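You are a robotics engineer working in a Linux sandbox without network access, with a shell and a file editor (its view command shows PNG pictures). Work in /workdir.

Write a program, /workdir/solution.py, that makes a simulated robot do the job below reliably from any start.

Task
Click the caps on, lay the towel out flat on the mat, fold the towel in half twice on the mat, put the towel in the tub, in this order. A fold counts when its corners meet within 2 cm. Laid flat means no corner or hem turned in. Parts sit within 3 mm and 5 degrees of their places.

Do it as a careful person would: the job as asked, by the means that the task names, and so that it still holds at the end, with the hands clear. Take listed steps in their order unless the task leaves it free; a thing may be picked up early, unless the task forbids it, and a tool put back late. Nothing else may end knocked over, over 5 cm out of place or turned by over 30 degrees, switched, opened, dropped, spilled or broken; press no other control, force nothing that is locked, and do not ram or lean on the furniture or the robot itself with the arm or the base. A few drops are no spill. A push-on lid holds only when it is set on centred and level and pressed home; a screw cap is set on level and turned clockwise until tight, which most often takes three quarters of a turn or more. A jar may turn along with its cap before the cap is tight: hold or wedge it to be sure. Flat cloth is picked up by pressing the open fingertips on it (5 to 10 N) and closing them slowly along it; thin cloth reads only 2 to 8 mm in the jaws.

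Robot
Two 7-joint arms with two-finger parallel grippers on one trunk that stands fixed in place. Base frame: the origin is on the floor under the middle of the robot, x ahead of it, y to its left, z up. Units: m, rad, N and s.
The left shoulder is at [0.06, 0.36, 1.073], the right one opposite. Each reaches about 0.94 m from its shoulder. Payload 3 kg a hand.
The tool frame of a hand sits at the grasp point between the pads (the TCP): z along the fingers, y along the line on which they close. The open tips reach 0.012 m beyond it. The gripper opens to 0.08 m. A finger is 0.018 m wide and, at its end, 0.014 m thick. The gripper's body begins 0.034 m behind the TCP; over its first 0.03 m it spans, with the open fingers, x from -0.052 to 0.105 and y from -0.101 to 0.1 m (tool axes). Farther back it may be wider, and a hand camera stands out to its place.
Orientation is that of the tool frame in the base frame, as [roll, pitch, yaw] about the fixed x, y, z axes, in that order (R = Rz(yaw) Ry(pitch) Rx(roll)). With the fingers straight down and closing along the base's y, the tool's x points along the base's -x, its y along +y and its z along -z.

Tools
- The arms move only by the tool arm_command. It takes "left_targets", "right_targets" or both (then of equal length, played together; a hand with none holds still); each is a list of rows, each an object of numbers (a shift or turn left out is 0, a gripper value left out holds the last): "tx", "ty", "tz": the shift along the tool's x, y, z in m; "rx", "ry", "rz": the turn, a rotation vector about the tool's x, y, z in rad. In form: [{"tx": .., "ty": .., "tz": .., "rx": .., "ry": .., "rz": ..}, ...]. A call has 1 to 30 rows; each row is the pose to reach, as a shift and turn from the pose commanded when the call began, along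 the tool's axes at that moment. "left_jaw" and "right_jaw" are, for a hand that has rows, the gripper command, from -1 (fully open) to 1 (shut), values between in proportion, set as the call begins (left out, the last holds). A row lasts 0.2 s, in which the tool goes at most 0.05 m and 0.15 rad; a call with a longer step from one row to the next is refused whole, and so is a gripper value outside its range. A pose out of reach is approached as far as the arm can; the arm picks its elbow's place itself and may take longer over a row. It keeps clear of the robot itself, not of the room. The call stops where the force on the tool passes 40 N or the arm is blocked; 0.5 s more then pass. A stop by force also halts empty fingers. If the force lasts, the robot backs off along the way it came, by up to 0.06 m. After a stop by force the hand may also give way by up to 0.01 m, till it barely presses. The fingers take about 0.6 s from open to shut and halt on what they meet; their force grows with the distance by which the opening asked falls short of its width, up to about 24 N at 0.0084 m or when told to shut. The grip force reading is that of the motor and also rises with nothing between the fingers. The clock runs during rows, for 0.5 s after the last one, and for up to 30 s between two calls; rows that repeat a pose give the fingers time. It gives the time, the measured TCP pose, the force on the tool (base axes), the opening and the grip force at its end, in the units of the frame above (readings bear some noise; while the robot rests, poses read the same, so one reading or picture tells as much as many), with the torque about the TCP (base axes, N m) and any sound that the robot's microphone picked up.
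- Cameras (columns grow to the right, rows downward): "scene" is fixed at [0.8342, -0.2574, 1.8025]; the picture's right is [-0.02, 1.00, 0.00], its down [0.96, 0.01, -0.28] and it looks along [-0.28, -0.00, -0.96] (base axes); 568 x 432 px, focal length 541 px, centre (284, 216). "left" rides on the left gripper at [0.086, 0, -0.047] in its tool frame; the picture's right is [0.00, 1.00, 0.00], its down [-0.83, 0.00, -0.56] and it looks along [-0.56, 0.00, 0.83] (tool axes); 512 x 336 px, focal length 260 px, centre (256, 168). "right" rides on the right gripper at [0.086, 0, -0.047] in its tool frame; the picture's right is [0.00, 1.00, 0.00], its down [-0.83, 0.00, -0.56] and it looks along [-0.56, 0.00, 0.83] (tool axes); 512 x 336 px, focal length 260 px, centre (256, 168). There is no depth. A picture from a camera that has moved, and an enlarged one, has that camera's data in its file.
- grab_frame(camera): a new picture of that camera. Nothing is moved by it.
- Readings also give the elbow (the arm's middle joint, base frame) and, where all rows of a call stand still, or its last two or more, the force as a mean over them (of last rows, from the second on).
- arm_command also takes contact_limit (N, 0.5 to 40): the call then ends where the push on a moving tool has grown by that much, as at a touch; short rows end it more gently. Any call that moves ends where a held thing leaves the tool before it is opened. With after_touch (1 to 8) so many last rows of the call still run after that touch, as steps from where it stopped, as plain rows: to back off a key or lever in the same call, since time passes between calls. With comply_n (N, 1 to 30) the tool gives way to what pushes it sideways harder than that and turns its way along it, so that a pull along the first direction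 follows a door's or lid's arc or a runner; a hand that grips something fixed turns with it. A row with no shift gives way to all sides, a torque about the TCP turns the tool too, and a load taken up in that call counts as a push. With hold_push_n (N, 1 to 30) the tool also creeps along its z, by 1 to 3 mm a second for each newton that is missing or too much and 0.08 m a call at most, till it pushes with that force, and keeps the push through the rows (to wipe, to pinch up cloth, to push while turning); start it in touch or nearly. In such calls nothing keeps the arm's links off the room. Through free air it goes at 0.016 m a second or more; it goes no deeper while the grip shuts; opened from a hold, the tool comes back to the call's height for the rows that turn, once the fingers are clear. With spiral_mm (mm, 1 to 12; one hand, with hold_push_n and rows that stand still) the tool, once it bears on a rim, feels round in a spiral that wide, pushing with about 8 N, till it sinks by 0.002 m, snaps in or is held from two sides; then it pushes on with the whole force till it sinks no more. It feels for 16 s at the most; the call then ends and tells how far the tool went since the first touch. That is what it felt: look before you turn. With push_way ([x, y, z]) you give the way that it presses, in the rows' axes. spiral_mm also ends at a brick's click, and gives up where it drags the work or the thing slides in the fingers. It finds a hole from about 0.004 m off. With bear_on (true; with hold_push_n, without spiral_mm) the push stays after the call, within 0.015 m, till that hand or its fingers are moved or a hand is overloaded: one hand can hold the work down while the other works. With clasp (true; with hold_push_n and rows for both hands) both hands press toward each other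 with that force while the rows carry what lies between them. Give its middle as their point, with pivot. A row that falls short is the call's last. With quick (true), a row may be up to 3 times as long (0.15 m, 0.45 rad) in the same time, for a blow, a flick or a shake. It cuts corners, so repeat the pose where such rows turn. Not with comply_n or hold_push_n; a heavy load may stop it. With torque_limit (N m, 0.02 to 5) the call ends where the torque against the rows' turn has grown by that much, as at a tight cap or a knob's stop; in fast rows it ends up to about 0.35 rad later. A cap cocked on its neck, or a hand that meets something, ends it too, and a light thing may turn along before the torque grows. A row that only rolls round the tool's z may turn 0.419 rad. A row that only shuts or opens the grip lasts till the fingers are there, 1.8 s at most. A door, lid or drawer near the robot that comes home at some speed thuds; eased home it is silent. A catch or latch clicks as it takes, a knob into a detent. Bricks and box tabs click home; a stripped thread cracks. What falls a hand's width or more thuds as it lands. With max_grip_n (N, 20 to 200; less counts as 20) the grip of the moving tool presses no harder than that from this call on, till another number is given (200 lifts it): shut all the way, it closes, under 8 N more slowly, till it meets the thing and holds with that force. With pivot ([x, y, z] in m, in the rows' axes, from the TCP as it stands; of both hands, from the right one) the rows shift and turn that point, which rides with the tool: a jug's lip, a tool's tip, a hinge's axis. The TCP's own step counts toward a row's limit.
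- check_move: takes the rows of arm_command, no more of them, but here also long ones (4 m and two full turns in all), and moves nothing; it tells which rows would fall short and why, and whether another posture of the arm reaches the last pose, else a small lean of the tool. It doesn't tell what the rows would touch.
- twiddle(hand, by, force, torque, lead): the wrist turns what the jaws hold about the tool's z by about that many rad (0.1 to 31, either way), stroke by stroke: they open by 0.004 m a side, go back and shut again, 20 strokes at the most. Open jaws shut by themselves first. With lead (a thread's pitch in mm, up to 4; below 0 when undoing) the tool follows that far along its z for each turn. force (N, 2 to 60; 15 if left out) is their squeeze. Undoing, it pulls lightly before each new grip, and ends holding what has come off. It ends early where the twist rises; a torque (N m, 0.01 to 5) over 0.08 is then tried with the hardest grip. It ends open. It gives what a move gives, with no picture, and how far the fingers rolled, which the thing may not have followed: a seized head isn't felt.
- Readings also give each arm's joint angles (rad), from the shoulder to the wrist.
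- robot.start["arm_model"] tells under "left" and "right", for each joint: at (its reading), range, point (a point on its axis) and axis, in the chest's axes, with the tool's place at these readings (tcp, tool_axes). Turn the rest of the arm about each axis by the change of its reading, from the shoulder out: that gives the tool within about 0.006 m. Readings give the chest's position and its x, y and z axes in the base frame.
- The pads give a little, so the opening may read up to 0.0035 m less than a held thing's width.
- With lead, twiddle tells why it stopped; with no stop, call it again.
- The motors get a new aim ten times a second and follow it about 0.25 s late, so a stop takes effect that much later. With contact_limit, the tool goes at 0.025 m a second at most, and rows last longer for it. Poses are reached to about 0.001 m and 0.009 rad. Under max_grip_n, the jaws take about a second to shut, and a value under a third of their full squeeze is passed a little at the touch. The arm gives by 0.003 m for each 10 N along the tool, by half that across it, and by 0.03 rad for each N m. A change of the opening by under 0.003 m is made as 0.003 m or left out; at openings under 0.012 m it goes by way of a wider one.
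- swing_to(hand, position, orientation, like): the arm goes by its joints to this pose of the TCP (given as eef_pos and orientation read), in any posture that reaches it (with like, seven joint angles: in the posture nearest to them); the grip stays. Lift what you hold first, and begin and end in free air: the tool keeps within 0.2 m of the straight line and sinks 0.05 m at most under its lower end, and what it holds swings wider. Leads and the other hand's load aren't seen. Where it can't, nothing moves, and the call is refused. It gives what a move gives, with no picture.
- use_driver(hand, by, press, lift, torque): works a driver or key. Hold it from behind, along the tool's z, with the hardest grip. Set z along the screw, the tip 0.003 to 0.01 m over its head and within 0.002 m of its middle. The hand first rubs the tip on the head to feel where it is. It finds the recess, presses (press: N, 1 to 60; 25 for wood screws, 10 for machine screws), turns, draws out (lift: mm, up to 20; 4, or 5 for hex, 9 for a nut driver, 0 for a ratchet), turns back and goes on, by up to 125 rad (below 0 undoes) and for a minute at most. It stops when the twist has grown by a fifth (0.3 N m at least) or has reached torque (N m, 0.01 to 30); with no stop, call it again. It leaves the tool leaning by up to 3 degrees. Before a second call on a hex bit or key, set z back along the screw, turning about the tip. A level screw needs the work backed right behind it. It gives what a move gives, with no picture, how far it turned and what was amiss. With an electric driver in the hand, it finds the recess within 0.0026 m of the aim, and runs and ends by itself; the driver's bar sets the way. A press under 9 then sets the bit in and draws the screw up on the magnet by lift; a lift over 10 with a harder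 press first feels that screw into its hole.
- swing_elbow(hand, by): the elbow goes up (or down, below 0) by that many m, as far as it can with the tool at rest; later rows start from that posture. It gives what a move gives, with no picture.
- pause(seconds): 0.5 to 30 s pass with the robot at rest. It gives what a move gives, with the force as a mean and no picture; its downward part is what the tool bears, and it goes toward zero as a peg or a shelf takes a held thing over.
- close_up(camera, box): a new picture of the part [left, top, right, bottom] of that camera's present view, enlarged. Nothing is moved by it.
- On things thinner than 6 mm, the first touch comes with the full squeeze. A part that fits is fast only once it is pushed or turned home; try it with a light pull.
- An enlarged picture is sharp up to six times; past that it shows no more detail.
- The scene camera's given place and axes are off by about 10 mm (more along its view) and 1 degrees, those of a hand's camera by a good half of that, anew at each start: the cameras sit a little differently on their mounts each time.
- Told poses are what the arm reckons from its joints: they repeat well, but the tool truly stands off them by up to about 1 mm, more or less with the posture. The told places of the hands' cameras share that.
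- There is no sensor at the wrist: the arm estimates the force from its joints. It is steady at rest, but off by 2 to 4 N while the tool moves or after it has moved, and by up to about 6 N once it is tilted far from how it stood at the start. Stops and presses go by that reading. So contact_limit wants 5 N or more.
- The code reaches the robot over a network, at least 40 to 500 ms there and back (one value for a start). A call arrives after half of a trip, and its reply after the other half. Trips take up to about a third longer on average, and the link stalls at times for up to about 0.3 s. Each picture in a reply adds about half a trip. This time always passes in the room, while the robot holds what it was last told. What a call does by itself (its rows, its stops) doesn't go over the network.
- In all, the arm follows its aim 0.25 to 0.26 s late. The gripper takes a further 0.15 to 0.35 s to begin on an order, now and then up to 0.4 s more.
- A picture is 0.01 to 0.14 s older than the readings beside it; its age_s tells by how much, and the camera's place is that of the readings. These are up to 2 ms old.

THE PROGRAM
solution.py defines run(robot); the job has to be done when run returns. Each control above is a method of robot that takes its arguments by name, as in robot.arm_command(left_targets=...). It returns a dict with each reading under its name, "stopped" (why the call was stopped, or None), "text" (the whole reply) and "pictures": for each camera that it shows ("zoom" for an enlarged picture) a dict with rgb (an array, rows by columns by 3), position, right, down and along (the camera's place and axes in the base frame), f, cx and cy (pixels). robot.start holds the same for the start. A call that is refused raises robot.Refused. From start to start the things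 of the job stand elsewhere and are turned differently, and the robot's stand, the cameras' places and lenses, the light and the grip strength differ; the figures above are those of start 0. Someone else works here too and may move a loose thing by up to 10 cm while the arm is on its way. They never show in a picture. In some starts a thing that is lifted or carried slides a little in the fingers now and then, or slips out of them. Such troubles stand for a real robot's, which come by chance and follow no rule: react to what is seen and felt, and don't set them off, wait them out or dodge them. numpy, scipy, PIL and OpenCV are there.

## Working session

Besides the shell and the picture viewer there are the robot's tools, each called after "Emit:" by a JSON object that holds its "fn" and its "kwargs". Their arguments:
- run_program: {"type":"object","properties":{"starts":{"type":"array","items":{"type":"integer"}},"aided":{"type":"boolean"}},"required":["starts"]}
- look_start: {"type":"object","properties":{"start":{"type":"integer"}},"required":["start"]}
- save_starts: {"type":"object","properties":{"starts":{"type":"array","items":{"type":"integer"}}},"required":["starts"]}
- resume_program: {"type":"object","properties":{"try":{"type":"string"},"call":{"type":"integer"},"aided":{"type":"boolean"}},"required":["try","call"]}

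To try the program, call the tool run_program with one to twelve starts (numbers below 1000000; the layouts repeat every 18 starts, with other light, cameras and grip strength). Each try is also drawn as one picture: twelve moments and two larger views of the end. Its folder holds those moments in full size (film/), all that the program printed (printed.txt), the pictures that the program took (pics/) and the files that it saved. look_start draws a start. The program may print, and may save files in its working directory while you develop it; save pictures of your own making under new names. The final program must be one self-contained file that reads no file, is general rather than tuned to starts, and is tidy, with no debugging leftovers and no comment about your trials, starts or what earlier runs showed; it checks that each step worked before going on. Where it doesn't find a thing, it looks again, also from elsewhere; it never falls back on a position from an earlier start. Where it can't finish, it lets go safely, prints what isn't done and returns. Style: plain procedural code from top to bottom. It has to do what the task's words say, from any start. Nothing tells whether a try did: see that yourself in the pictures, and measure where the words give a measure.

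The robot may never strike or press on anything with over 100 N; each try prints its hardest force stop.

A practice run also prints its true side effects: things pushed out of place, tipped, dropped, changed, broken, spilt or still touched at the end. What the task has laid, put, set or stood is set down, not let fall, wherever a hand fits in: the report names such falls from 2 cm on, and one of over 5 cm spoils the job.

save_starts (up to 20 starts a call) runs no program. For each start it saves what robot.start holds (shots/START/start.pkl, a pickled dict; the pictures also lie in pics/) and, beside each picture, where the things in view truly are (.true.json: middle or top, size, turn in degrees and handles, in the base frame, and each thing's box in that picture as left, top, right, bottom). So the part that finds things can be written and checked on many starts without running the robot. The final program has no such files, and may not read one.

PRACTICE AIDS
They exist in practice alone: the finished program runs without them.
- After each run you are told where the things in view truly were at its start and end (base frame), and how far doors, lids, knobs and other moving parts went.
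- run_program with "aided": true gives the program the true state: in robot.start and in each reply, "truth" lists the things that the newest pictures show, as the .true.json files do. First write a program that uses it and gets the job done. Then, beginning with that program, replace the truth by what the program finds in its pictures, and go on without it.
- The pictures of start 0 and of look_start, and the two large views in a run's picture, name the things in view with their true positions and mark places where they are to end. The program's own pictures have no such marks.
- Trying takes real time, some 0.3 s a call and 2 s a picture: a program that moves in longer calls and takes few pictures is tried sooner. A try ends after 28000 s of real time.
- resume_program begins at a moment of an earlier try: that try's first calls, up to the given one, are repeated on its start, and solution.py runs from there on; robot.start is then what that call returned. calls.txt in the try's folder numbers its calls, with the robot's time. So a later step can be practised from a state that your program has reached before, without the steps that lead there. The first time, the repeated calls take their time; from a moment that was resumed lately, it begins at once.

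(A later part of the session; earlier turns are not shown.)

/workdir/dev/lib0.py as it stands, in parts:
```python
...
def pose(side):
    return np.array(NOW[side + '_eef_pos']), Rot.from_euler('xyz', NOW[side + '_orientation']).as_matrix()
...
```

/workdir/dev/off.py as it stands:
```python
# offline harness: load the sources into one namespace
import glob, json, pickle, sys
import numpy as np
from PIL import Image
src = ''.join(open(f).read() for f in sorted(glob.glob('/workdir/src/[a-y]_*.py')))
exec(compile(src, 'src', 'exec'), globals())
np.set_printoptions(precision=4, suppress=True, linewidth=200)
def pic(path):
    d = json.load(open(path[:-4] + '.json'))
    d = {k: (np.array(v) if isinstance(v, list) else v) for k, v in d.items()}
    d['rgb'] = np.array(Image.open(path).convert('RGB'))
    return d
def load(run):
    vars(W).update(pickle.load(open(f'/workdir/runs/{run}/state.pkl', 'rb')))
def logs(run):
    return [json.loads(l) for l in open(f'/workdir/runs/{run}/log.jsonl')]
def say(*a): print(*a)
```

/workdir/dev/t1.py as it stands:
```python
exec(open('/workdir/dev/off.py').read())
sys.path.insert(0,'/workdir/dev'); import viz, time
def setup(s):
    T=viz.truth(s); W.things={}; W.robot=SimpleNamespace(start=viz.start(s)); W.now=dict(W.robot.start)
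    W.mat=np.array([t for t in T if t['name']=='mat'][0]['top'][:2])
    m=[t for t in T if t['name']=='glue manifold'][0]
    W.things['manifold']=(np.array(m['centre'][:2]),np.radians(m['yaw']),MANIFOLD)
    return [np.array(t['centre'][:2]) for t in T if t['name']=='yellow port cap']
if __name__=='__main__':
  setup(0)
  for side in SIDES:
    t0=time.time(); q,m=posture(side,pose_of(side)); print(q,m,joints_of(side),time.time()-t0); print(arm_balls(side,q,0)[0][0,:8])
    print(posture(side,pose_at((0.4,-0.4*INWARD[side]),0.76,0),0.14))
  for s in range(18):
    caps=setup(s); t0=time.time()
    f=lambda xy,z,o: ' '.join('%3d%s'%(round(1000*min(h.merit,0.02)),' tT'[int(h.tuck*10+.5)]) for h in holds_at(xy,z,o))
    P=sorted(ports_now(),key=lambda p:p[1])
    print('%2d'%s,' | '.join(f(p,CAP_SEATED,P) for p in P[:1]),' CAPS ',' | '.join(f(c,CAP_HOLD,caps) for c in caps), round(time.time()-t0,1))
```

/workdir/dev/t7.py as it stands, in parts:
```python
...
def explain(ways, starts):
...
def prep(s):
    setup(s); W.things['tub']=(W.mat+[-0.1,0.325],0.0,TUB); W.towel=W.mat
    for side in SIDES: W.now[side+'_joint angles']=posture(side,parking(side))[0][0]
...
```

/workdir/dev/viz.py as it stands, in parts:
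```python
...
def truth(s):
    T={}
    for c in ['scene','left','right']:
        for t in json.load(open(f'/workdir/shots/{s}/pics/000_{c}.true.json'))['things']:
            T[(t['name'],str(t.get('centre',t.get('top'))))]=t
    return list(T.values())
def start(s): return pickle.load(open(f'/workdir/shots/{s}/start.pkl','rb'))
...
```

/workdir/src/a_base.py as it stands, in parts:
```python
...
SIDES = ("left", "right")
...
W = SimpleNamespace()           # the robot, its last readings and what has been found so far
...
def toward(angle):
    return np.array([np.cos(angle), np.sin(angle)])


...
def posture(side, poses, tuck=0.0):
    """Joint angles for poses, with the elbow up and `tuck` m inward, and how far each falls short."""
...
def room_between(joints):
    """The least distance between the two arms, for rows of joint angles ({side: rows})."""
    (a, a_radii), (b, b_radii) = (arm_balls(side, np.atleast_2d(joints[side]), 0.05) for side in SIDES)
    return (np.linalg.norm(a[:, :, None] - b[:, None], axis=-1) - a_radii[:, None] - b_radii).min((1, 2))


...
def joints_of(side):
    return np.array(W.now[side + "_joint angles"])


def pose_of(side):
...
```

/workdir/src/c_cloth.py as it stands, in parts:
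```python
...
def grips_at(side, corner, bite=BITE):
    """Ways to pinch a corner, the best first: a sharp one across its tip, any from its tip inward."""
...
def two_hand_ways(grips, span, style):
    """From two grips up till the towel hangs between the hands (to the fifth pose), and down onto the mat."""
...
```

```bash
cd /workdir; cat dev/t7.py; echo ------; cat dev/t10.py; echo -----; for s in 6 8 13 15; do echo == $s; grep -v POSTURE runs/045_start$s/notes.txt | cut -c1-170 | sed -n 4,9p; done
```

```text
exec(open('/workdir/dev/t1.py').read().split("if __name__")[0])
NAMES=['wall','counter','cthings','press','leaflet','bell','fbase','stem','news','burnt','ret','tray']
def worst(side, joints, gap):
    centres, radii = arm_balls(side, joints, gap)
    out=[]
    for b,n in zip(BENCH,NAMES):
        g=np.array([box_gap(centres[:,k:k+1]-[*W.mat,0], radii[k:k+1], b[None]) for k in range(len(radii))])
        k,r=np.unravel_index(g.argmin(),g.shape); out.append((round(g.min(),3),n,int(k),int(r)))
    g=((centres[...,2]-radii)[:,:-6]-TABLE+0.004).T; k,r=np.unravel_index(g.argmin(),g.shape); out.append((round(g.min(),3),'table',int(k),int(r)))
    for n,(middle,yaw,boxes) in W.things.items():
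        turn = Rotation.from_rotvec([0, 0, yaw]).as_matrix()
        c=(centres - [*middle, 0]) @ turn
        g=np.array([box_gap(c[:,k:k+1], radii[k:k+1], boxes) for k in range(len(radii))])
        k,r=np.unravel_index(g.argmin(),g.shape); out.append((round(g.min(),3),n,int(k),int(r)))
    return [(float(a),b,c,d) for a,b,c,d in sorted(out)[:3] if a<0.01]
def explain(ways, starts):
    paths={}
    for side, way in ways.items():
        path = [starts[side][None]]; misses=[]
        for start, end in zip(way, way[1:]):
            leg, miss = followed(side, path[-1][-1], start, end); misses.append(round(miss,3))
            path.append(leg[np.linspace(0, len(leg) - 1, 7, dtype=int)[1:]])
        paths[side] = np.vstack(path)
        print('   ',side, misses if max(misses)>0.002 else '', worst(side, paths[side], 0.03))
    if len(paths)==2:
        r=room_between(paths); print('    between',r.min().round(3),r.argmin())
def prep(s):
    setup(s); W.things['tub']=(W.mat+[-0.1,0.325],0.0,TUB); W.towel=W.mat
    for side in SIDES: W.now[side+'_joint angles']=posture(side,parking(side))[0][0]
C=lambda x,y,a: SimpleNamespace(xy=W.mat+[x,y],inward=toward(a),square=1)
if __name__=='__main__':
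  for s in (1,4,0):
    prep(s)
    for name,a,b,hem in (('kite',C(0.12,0.39,-1.8),C(0.15,0.09,2.3),False),('near',C(-0.14,0.15,-0.78),C(-0.14,-0.135,0.78),True),('far',C(0.14,0.15,-2.36),C(0.14,-0.135,2.36),True)):
        print(s,name)
        for side,c in zip(SIDES,(a,b)):
            for half in (0.5,-0.5):
                xy=c.xy+0.016*c.inward
                yaw=in_yaw_range(side,xy,heading(c.inward)+half*np.pi)
                p=pose_at(xy,TOUCH,yaw); q,m=posture(side,p)
                print('  ',side,round(yaw,2),m.round(3),q[0].round(2),worst(side,q,0.045))
------
exec(open('/workdir/dev/t7.py').read().split("C=lambda")[0])
import sys
C=lambda x,y,a,ang: SimpleNamespace(xy=W.mat+[x,y],inward=toward(a),square=float(ang>1.5),angle=ang)
W.away=1; W.back=-1
for s in map(int, sys.argv[1:]):
    prep(s)
    L=SimpleNamespace(pose=within_reach('left',pose_at(W.mat+[0.125,0.25],TOUCH+0.003,-np.pi/2)))
    for g in grips_at('right',C(-0.07,0.08,0,1.57))[:2]:
      grips={'left':L,'right':g}; st={k:posture(k,grips[k].pose)[0][0] for k in SIDES}
      res=[way_room(two_hand_ways(grips,0.265,SimpleNamespace(x=x,y=lane(),lean=lean,back=b,length=0.265,slack=0.01)),st) for x in ((-0.2,0.12),(-0.17,0.13)) for b in (-1,0) for lean in (0,0.45)]
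      print(s,g.pose[3].round(2),np.round(np.array(res)*1000).astype(int))
      if max(res)<0.001: explain(two_hand_ways(grips,0.265,SimpleNamespace(x=(-0.17,0.13),y=lane(),lean=0.45,back=-1,length=0.265,slack=0.01)),st)
-----
== 6
[14 22s] pinch X [2. 0.] 0 lean0.0 l z0.9 F0.4 gap1.9 
[20 36s] SEEN 0.492 [0.336 0.149 0.312 0.154] [0.041 0.041 0.019 0.052] (122,270:15) (67,307:15) (-113,10:77) (5,32:0) (-121,110:0) (-39,241:0)
[20 36s] true  (7,183,1) (-115,11,12) (16,187,2) (130,334,26) open 0.48
[20 36s] pair 0.420 0.420 None
[33 60s] SEEN 0.462 [0.357 0.146 0.349 0.153] [0.039 0.045 0.042 0.072] (116,305:0) (-114,10:81) (-52,217:0) (-119,114:0) (2,30:0) (94,305:0)
[33 60s] true  (7,183,1) (-115,10,11) (16,187,2) (119,329,1) open 0.47
== 8
[14 25s] pinch X [0. 0.] 0 lean0.0 l z0.5 F0.0 gap2.2 
[20 40s] SEEN 0.529 [0.3   0.196 0.323 0.159] [0.044 0.067 0.031 0.016] (69,307:9) (123,264:3) (-118,32:85) (127,172:0) (-115,175:0) (29,56:0)
[20 40s] true  (13,154,2) (-119,31,2) (34,188,2) (133,337,32) open 0.51
[20 40s] pair 0.405 0.405 None
[33 64s] SEEN 0.518 [0.34  0.185 0.388 0.146] [0.028 0.068 0.086 0.002] (118,342:0) (-119,33:85) (125,166:0) (-114,176:0) (97,145:0) (84,124:0) (-42,215:0)
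[33 64s] true  (13,154,2) (-119,31,2) (34,188,2) (118,345,1) open 0.54
== 13
[14 19s] pinch X [-2.  3.] 0 lean0.0 l z0.9 F-1.3 gap2.4 
[20 34s] SEEN 0.540 [0.355 0.161 0.373 0.153] [0.041 0.055 0.049 0.049] (-81,0:88) (133,315:5) (110,325:2) (-102,119:0) (145,206:0)
[20 34s] true  (23,139,9) (-85,0,2) (32,186,2) (138,340,17) open 0.52
[20 34s] pair 0.408 0.408 None
[30 51s] SEEN 0.528 [0.385 0.163 0.356 0.151] [0.039 0.057 0.028 0.05 ] (133,333:0) (-82,1:86) (15,242:0) (-102,117:0) (153,212:0) (-27,213:0)
[30 51s] true  (23,139,11) (-85,0,2) (32,186,2) (135,341,1) open 0.54
== 15
[15 22s] pinch R [ 2. -5.] 0 lean0.0 l z4.1 F6.5 gap2.7 
[22 38s] SEEN 0.249 [0.233 0.088 0.238 0.16 ] [0.023 0.025 0.054 0.015] (156,314:0) (101,385:0) (107,413:0) (20,176:3) (69,424:2) (105,380:0) (51,412:0) (82,219:0)
[22 38s] true  (98,368,1) (106,383,26) (116,378,18) (16,170,30) open 0.29
[32 55s] SEEN 0.306 [0.238 0.14  0.204 0.149] [0.023 0.055 0.017 0.026] (20,173:33) (156,380:0) (117,400:0) (59,395:0) (3,200:0) (74,205:0) (172,337:0) (93,403:0) (163,28
[32 55s] true  (99,353,1) (111,390,7) (127,384,10) (12,168,29) open 0.31
[39 68s] pinch X [-10. -16.] 0 lean0.2 l z3.3 F0.7 gap1.9 
```

```bash
cd /workdir; python3 - <<'E'
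import glob
from PIL import Image, ImageDraw
fs=[]
for s in (0,1,2,4,6,8,9,10,11,13,15,17):
    f=sorted(glob.glob(f'runs/045_start{s}/s02*.jpg'))[0]; fs.append((s,f))
w=400;h=288
M=Image.new('RGB',(w*4,h*3))
for k,(s,f) in enumerate(fs):
    i=Image.open(f).convert('RGB').crop((60,20,810,560)).resize((w,h),Image.LANCZOS)
    D=ImageDraw.Draw(i);D.rectangle([0,0,90,12],fill=0);D.text((2,0),f'{s} '+f.split('/')[-1],fill=(255,255,0))
    M.paste(i,(w*(k%4),h*(k//4)))
M.save('pics/m.png')
E
```

```text
(no output)
```

View /workdir/pics/m.png

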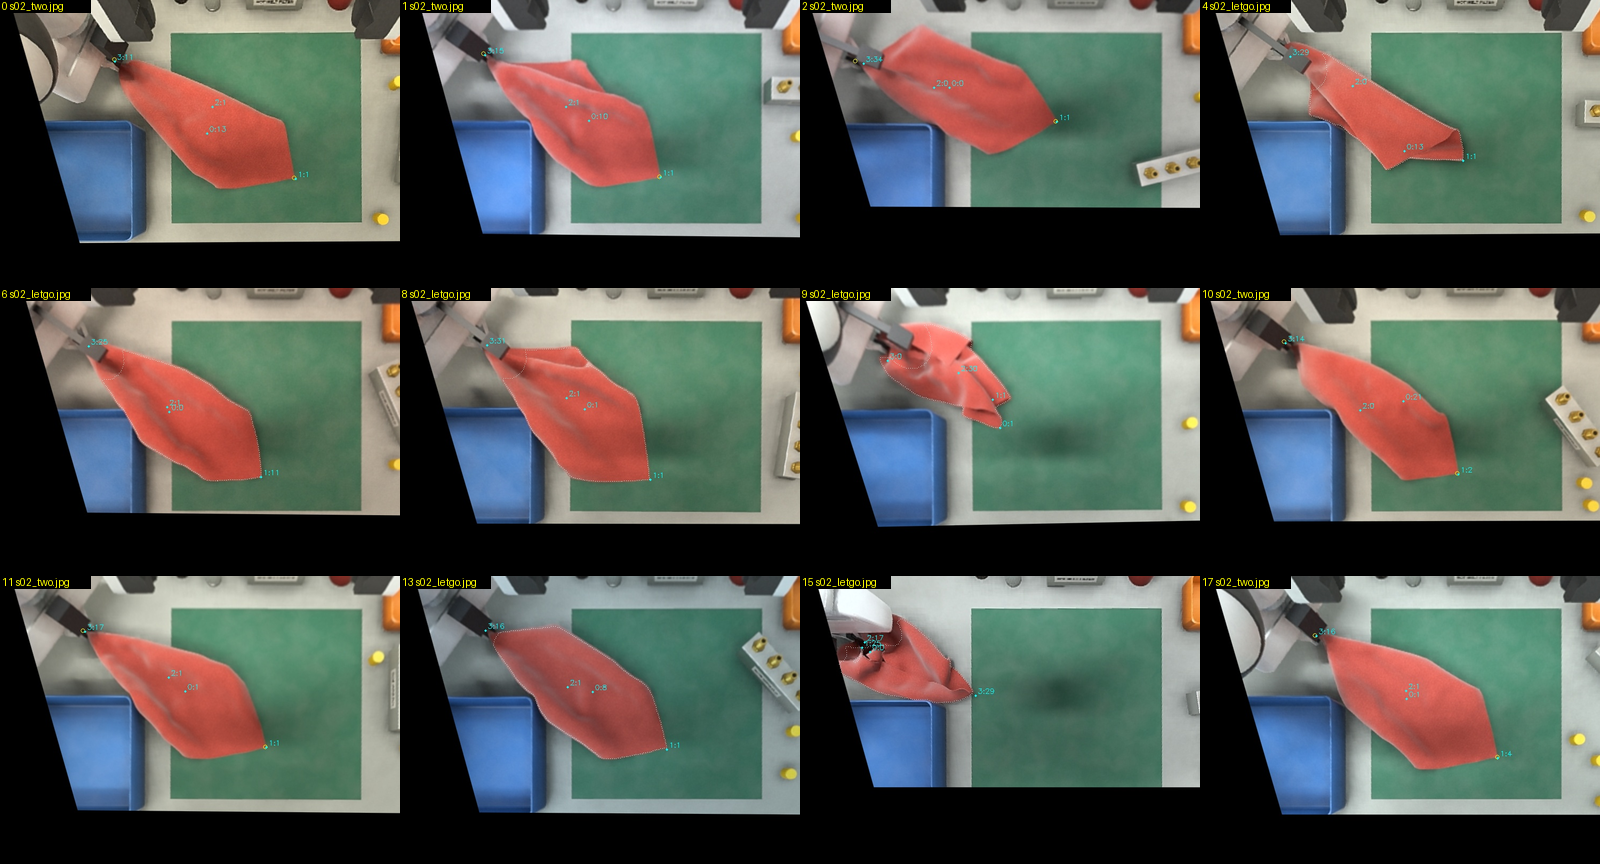

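```bash
cd /workdir; sed -n 1,40p dev/t1.py | cut -c1-200; cat > dev/t11.py <<'E'
exec(open('/workdir/dev/t7.py').read().split("C=lambda")[0])
import sys, json
def at_call(run, s, n):
    prep(s)
    for l in open(f'/workdir/runs/{run}_start{s}/log.jsonl'):
        d=json.loads(l); W.now.update(d['r'])
        if d['n']==n: break
C=lambda x,y,a,ang: SimpleNamespace(xy=W.mat+[x,y],inward=toward(a),square=float(ang>1.5),angle=ang)
if __name__=='__main__':
  W.away=1; W.back=-1
  for s,n,c in ((6,20,(-0.113,0.01)),(8,20,(-0.118,0.032)),(13,20,(-0.081,0.0)),(11,20,(-0.08,0.002))):
    at_call('045',s,n)
    L=SimpleNamespace(pose=pose_of('left')); print(s,'left',L.pose.round(2),joints_of('left').round(2),posture('left',L.pose)[0].round(2))
    for g in grips_at('right',C(*c,0.95,1.57))[:3]:
        grips={'left':L,'right':g}; st={k:posture(k,grips[k].pose)[0][0] for k in SIDES}
        print('  right',g.pose.round(2),room_between(st))
        explain(two_hand_ways(grips,0.385,SimpleNamespace(x=(-0.12,0.11),y=0.06,lean=0.0,back=0,length=0.2,slack=0.0)),st)
E
python3 dev/t11.py
```

```text
exec(open('/workdir/dev/off.py').read())
sys.path.insert(0,'/workdir/dev'); import viz, time
def setup(s):
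    T=viz.truth(s); W.things={}; W.robot=SimpleNamespace(start=viz.start(s)); W.now=dict(W.robot.start)
    W.mat=np.array([t for t in T if t['name']=='mat'][0]['top'][:2])
    m=[t for t in T if t['name']=='glue manifold'][0]
    W.things['manifold']=(np.array(m['centre'][:2]),np.radians(m['yaw']),MANIFOLD)
    return [np.array(t['centre'][:2]) for t in T if t['name']=='yellow port cap']
if __name__=='__main__':
  setup(0)
  for side in SIDES:
    t0=time.time(); q,m=posture(side,pose_of(side)); print(q,m,joints_of(side),time.time()-t0); print(arm_balls(side,q,0)[0][0,:8])
    print(posture(side,pose_at((0.4,-0.4*INWARD[side]),0.76,0),0.14))
  for s in range(18):
    caps=setup(s); t0=time.time()
    f=lambda xy,z,o: ' '.join('%3d%s'%(round(1000*min(h.merit,0.02)),' tT'[int(h.tuck*10+.5)]) for h in holds_at(xy,z,o))
    P=sorted(ports_now(),key=lambda p:p[1])
    print('%2d'%s,' | '.join(f(p,CAP_SEATED,P) for p in P[:1]),' CAPS ',' | '.join(f(c,CAP_HOLD,caps) for c in caps), round(time.time()-t0,1))
6 left [ 0.62 -0.07  0.76  0.95 -0.    0.  ] [ 0.91  0.95 -0.3   1.48  0.36  0.77  1.42] [[0.66 0.92 0.   1.49 0.   0.73 1.61]]
  right [ 0.39 -0.38  0.75  0.95  0.    0.  ] [0.1682]
    left  [(-0.01, 'tub', 28, 53), (-0.001, 'table', 28, 60)]
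    right  [(0.009, 'bell', 30, 60)]
    between 0.155 11
  right [ 0.39 -0.38  0.75  0.75  0.    0.  ] [0.1682]
    left  [(-0.01, 'tub', 28, 53), (-0.001, 'table', 28, 60)]
    right  [(0.009, 'bell', 30, 60)]
    between 0.156 12
  right [ 0.39 -0.38  0.75  1.15  0.    0.  ] [0.1682]
    left  [(-0.01, 'tub', 28, 53), (-0.001, 'table', 28, 60)]
    right  [(0.009, 'bell', 30, 60)]
    between 0.155 11
8 left [ 0.62  0.02  0.76  0.95  0.   -0.01] [ 0.73  0.79 -0.2   1.76  0.25  0.61  1.33] [[0.54 0.77 0.   1.77 0.01 0.59 1.48]]
  right [ 0.38 -0.26  0.75  0.95  0.    0.  ] [0.1673]
    left  [(-0.006, 'tub', 28, 53), (0.005, 'table', 28, 60)]
    right  [(0.009, 'bell', 30, 60)]
    between 0.122 60
  right [ 0.38 -0.26  0.75  0.75  0.    0.  ] [0.1673]
    left  [(-0.006, 'tub', 28, 53), (0.005, 'table', 28, 60)]
    right  [(0.009, 'bell', 30, 60)]
    between 0.122 60
  right [ 0.38 -0.26  0.75  1.15  0.    0.  ] [0.1673]
    left  [(-0.006, 'tub', 28, 53), (0.005, 'table', 28, 60)]
    right  [(0.009, 'bell', 30, 60)]
    between 0.123 60
13 left [ 0.67  0.17  0.76 -2.19 -0.   -0.  ] [ 0.16  0.76  0.14  1.83 -0.18  0.57 -1.78] [[ 0.29  0.75  0.    1.83  0.    0.57 -1.9 ]]
  right [ 0.47 -0.14  0.75  0.95  0.    0.  ] [0.1609]
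    left  []
    right  [(-0.009, 'manifold', 62, 60), (0.009, 'bell', 30, 60)]
    between 0.148 60
  right [ 0.47 -0.14  0.75  0.75  0.    0.  ] [0.1609]
    left  []
    right  [(-0.009, 'manifold', 62, 60), (0.009, 'bell', 30, 60)]
    between 0.148 60
  right [ 0.47 -0.14  0.75  1.15  0.    0.  ] [0.1609]
    left  []
    right  [(-0.009, 'manifold', 62, 60), (0.009, 'bell', 30, 60)]
    between 0.149 60
11 left [ 0.72  0.12  0.76 -2.18 -0.    0.  ] [ 0.19  0.91  0.18  1.53 -0.21  0.73 -1.72] [[ 0.34  0.89 -0.    1.53 -0.    0.72 -1.84]]
  right [ 0.52 -0.19  0.75  0.95  0.    0.  ] [0.1623]
    left  []
    right  [(0.009, 'bell', 30, 60)]
    between 0.147 60
  right [ 0.52 -0.19  0.75  0.75  0.    0.  ] [0.1623]
    left  []
    right  [(0.009, 'bell', 30, 60)]
    between 0.145 17
  right [ 0.52 -0.19  0.75  1.15  0.    0.  ] [0.1623]
    left  []
    right  [(0.009, 'bell', 30, 60)]
    between 0.145 22
```

```bash
cd /workdir; python3 - <<'E'
import sys; sys.path.insert(0,'dev'); import viz, numpy as np
st=viz.start(0); print(np.round(st['arm_model']['left']['range'],2)); print(np.round(st['arm_model']['right']['range'],2))
for s in range(18):
    t=[t for t in viz.truth(s) if t['name']=='towel'][0]; print(s,{k:v for k,v in t.items() if k in('size','lies_open','own_corners')})
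print(t)
E
ls shots
python3 - <<'E'
import glob
from PIL import Image, ImageDraw
fs=[]
for s in (0,1,2,4,6,8,9,10,11,13,15,17):
    f=sorted(glob.glob(f'/workdir/runs/045_start{s}/s01*.jpg'))[0]; fs.append((s,f))
w=330;h=330
M=Image.new('RGB',(w*4,h*3))
for k,(s,f) in enumerate(fs):
    i=Image.open(f).convert('RGB').crop((70,0,400,330))
    D=ImageDraw.Draw(i);D.rectangle([0,0,90,12],fill=0);D.text((2,0),f'{s} '+f.split('/')[-1],fill=(255,255,0))
    M.paste(i,(w*(k%4),h*(k//4)))
M.save('/workdir/pics/m.png')
E
```

```text
[[-2.86  2.86]
 [-1.73  1.73]
 [-2.86  2.86]
 [ 0.1   3.04]
 [-2.86  2.86]
 [-0.58  3.12]
 [-3.65  2.08]]
[[-2.86  2.86]
 [-1.73  1.73]
 [-2.86  2.86]
 [ 0.1   3.04]
 [-2.86  2.86]
 [-0.58  3.12]
 [-3.65  2.08]]
0 {'own_corners': [[0.745, 0.028, 0.741], [0.714, -0.04, 0.756], [0.729, 0.003, 0.777], [0.832, 0.138, 0.741]], 'lies_open': 0.28}
1 {'own_corners': [[0.659, 0.152, 0.741], [0.666, 0.093, 0.78], [0.669, 0.089, 0.774], [0.68, 0.276, 0.741]], 'lies_open': 0.28}
2 {'own_corners': [[0.644, 0.229, 0.741], [0.655, 0.162, 0.757], [0.633, 0.174, 0.763], [0.666, 0.358, 0.741]], 'lies_open': 0.26}
3 {'own_corners': [[0.658, 0.177, 0.741], [0.61, 0.128, 0.755], [0.646, 0.152, 0.773], [0.749, 0.232, 0.741]], 'lies_open': 0.28}
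4 {'own_corners': [[0.588, -0.118, 0.741], [0.568, -0.193, 0.743], [0.555, -0.166, 0.759], [0.669, -0.017, 0.741]], 'lies_open': 0.28}
5 {'own_corners': [[0.678, 0.092, 0.741], [0.652, 0.017, 0.745], [0.658, 0.039, 0.749], [0.776, 0.183, 0.741]], 'lies_open': 0.29}
6 {'own_corners': [[0.601, -0.036, 0.741], [0.562, -0.103, 0.748], [0.595, -0.05, 0.765], [0.691, 0.048, 0.741]], 'lies_open': 0.28}
7 {'own_corners': [[0.77, 0.152, 0.741], [0.761, 0.08, 0.744], [0.744, 0.13, 0.766], [0.835, 0.248, 0.741]], 'lies_open': 0.26}
8 {'own_corners': [[0.57, -0.016, 0.741], [0.535, -0.076, 0.755], [0.553, -0.078, 0.753], [0.633, 0.084, 0.741]], 'lies_open': 0.28}
9 {'own_corners': [[0.668, 0.085, 0.741], [0.657, 0.012, 0.749], [0.654, 0.031, 0.752], [0.738, 0.179, 0.741]], 'lies_open': 0.27}
10 {'own_corners': [[0.722, -0.019, 0.741], [0.71, -0.094, 0.744], [0.711, -0.079, 0.749], [0.802, 0.087, 0.741]], 'lies_open': 0.29}
11 {'own_corners': [[0.71, 0.115, 0.741], [0.7, 0.067, 0.757], [0.713, 0.048, 0.754], [0.735, 0.238, 0.741]], 'lies_open': 0.28}
12 {'own_corners': [[0.751, 0.094, 0.741], [0.723, 0.029, 0.75], [0.724, 0.036, 0.754], [0.812, 0.195, 0.741]], 'lies_open': 0.26}
13 {'own_corners': [[0.645, 0.176, 0.741], [0.628, 0.117, 0.767], [0.646, 0.11, 0.758], [0.714, 0.3, 0.741]], 'lies_open': 0.31}
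14 {'own_corners': [[0.714, 0.118, 0.741], [0.708, 0.055, 0.756], [0.716, 0.069, 0.768], [0.732, 0.246, 0.741]], 'lies_open': 0.26}
15 {'own_corners': [[0.69, -0.037, 0.741], [0.692, -0.111, 0.743], [0.672, -0.082, 0.761], [0.751, 0.063, 0.741]], 'lies_open': 0.28}
16 {'own_corners': [[0.649, 0.132, 0.741], [0.621, 0.073, 0.772], [0.629, 0.066, 0.761], [0.703, 0.238, 0.741]], 'lies_open': 0.28}
17 {'own_corners': [[0.728, 0.186, 0.741], [0.739, 0.105, 0.758], [0.706, 0.155, 0.765], [0.796, 0.308, 0.741]], 'lies_open': 0.28}
{'name': 'towel', 'centre': [0.749, 0.189, 0.756], 'corners': [[0.851, 0.196, 0.751], [0.796, 0.308, 0.741], [0.673, 0.208, 0.765], [0.726, 0.101, 0.759]], 'top_z': 0.794, 'own_corners': [[0.728, 0.186, 0.741], [0.739, 0.105, 0.758], [0.706, 0.155, 0.765], [0.796, 0.308, 0.741]], 'lies_open': 0.28, 'box': [499, 216, 512, 261]}
0
1
10
11
12
13
14
15
16
17
2
3
4
5
6
7
8
9
```

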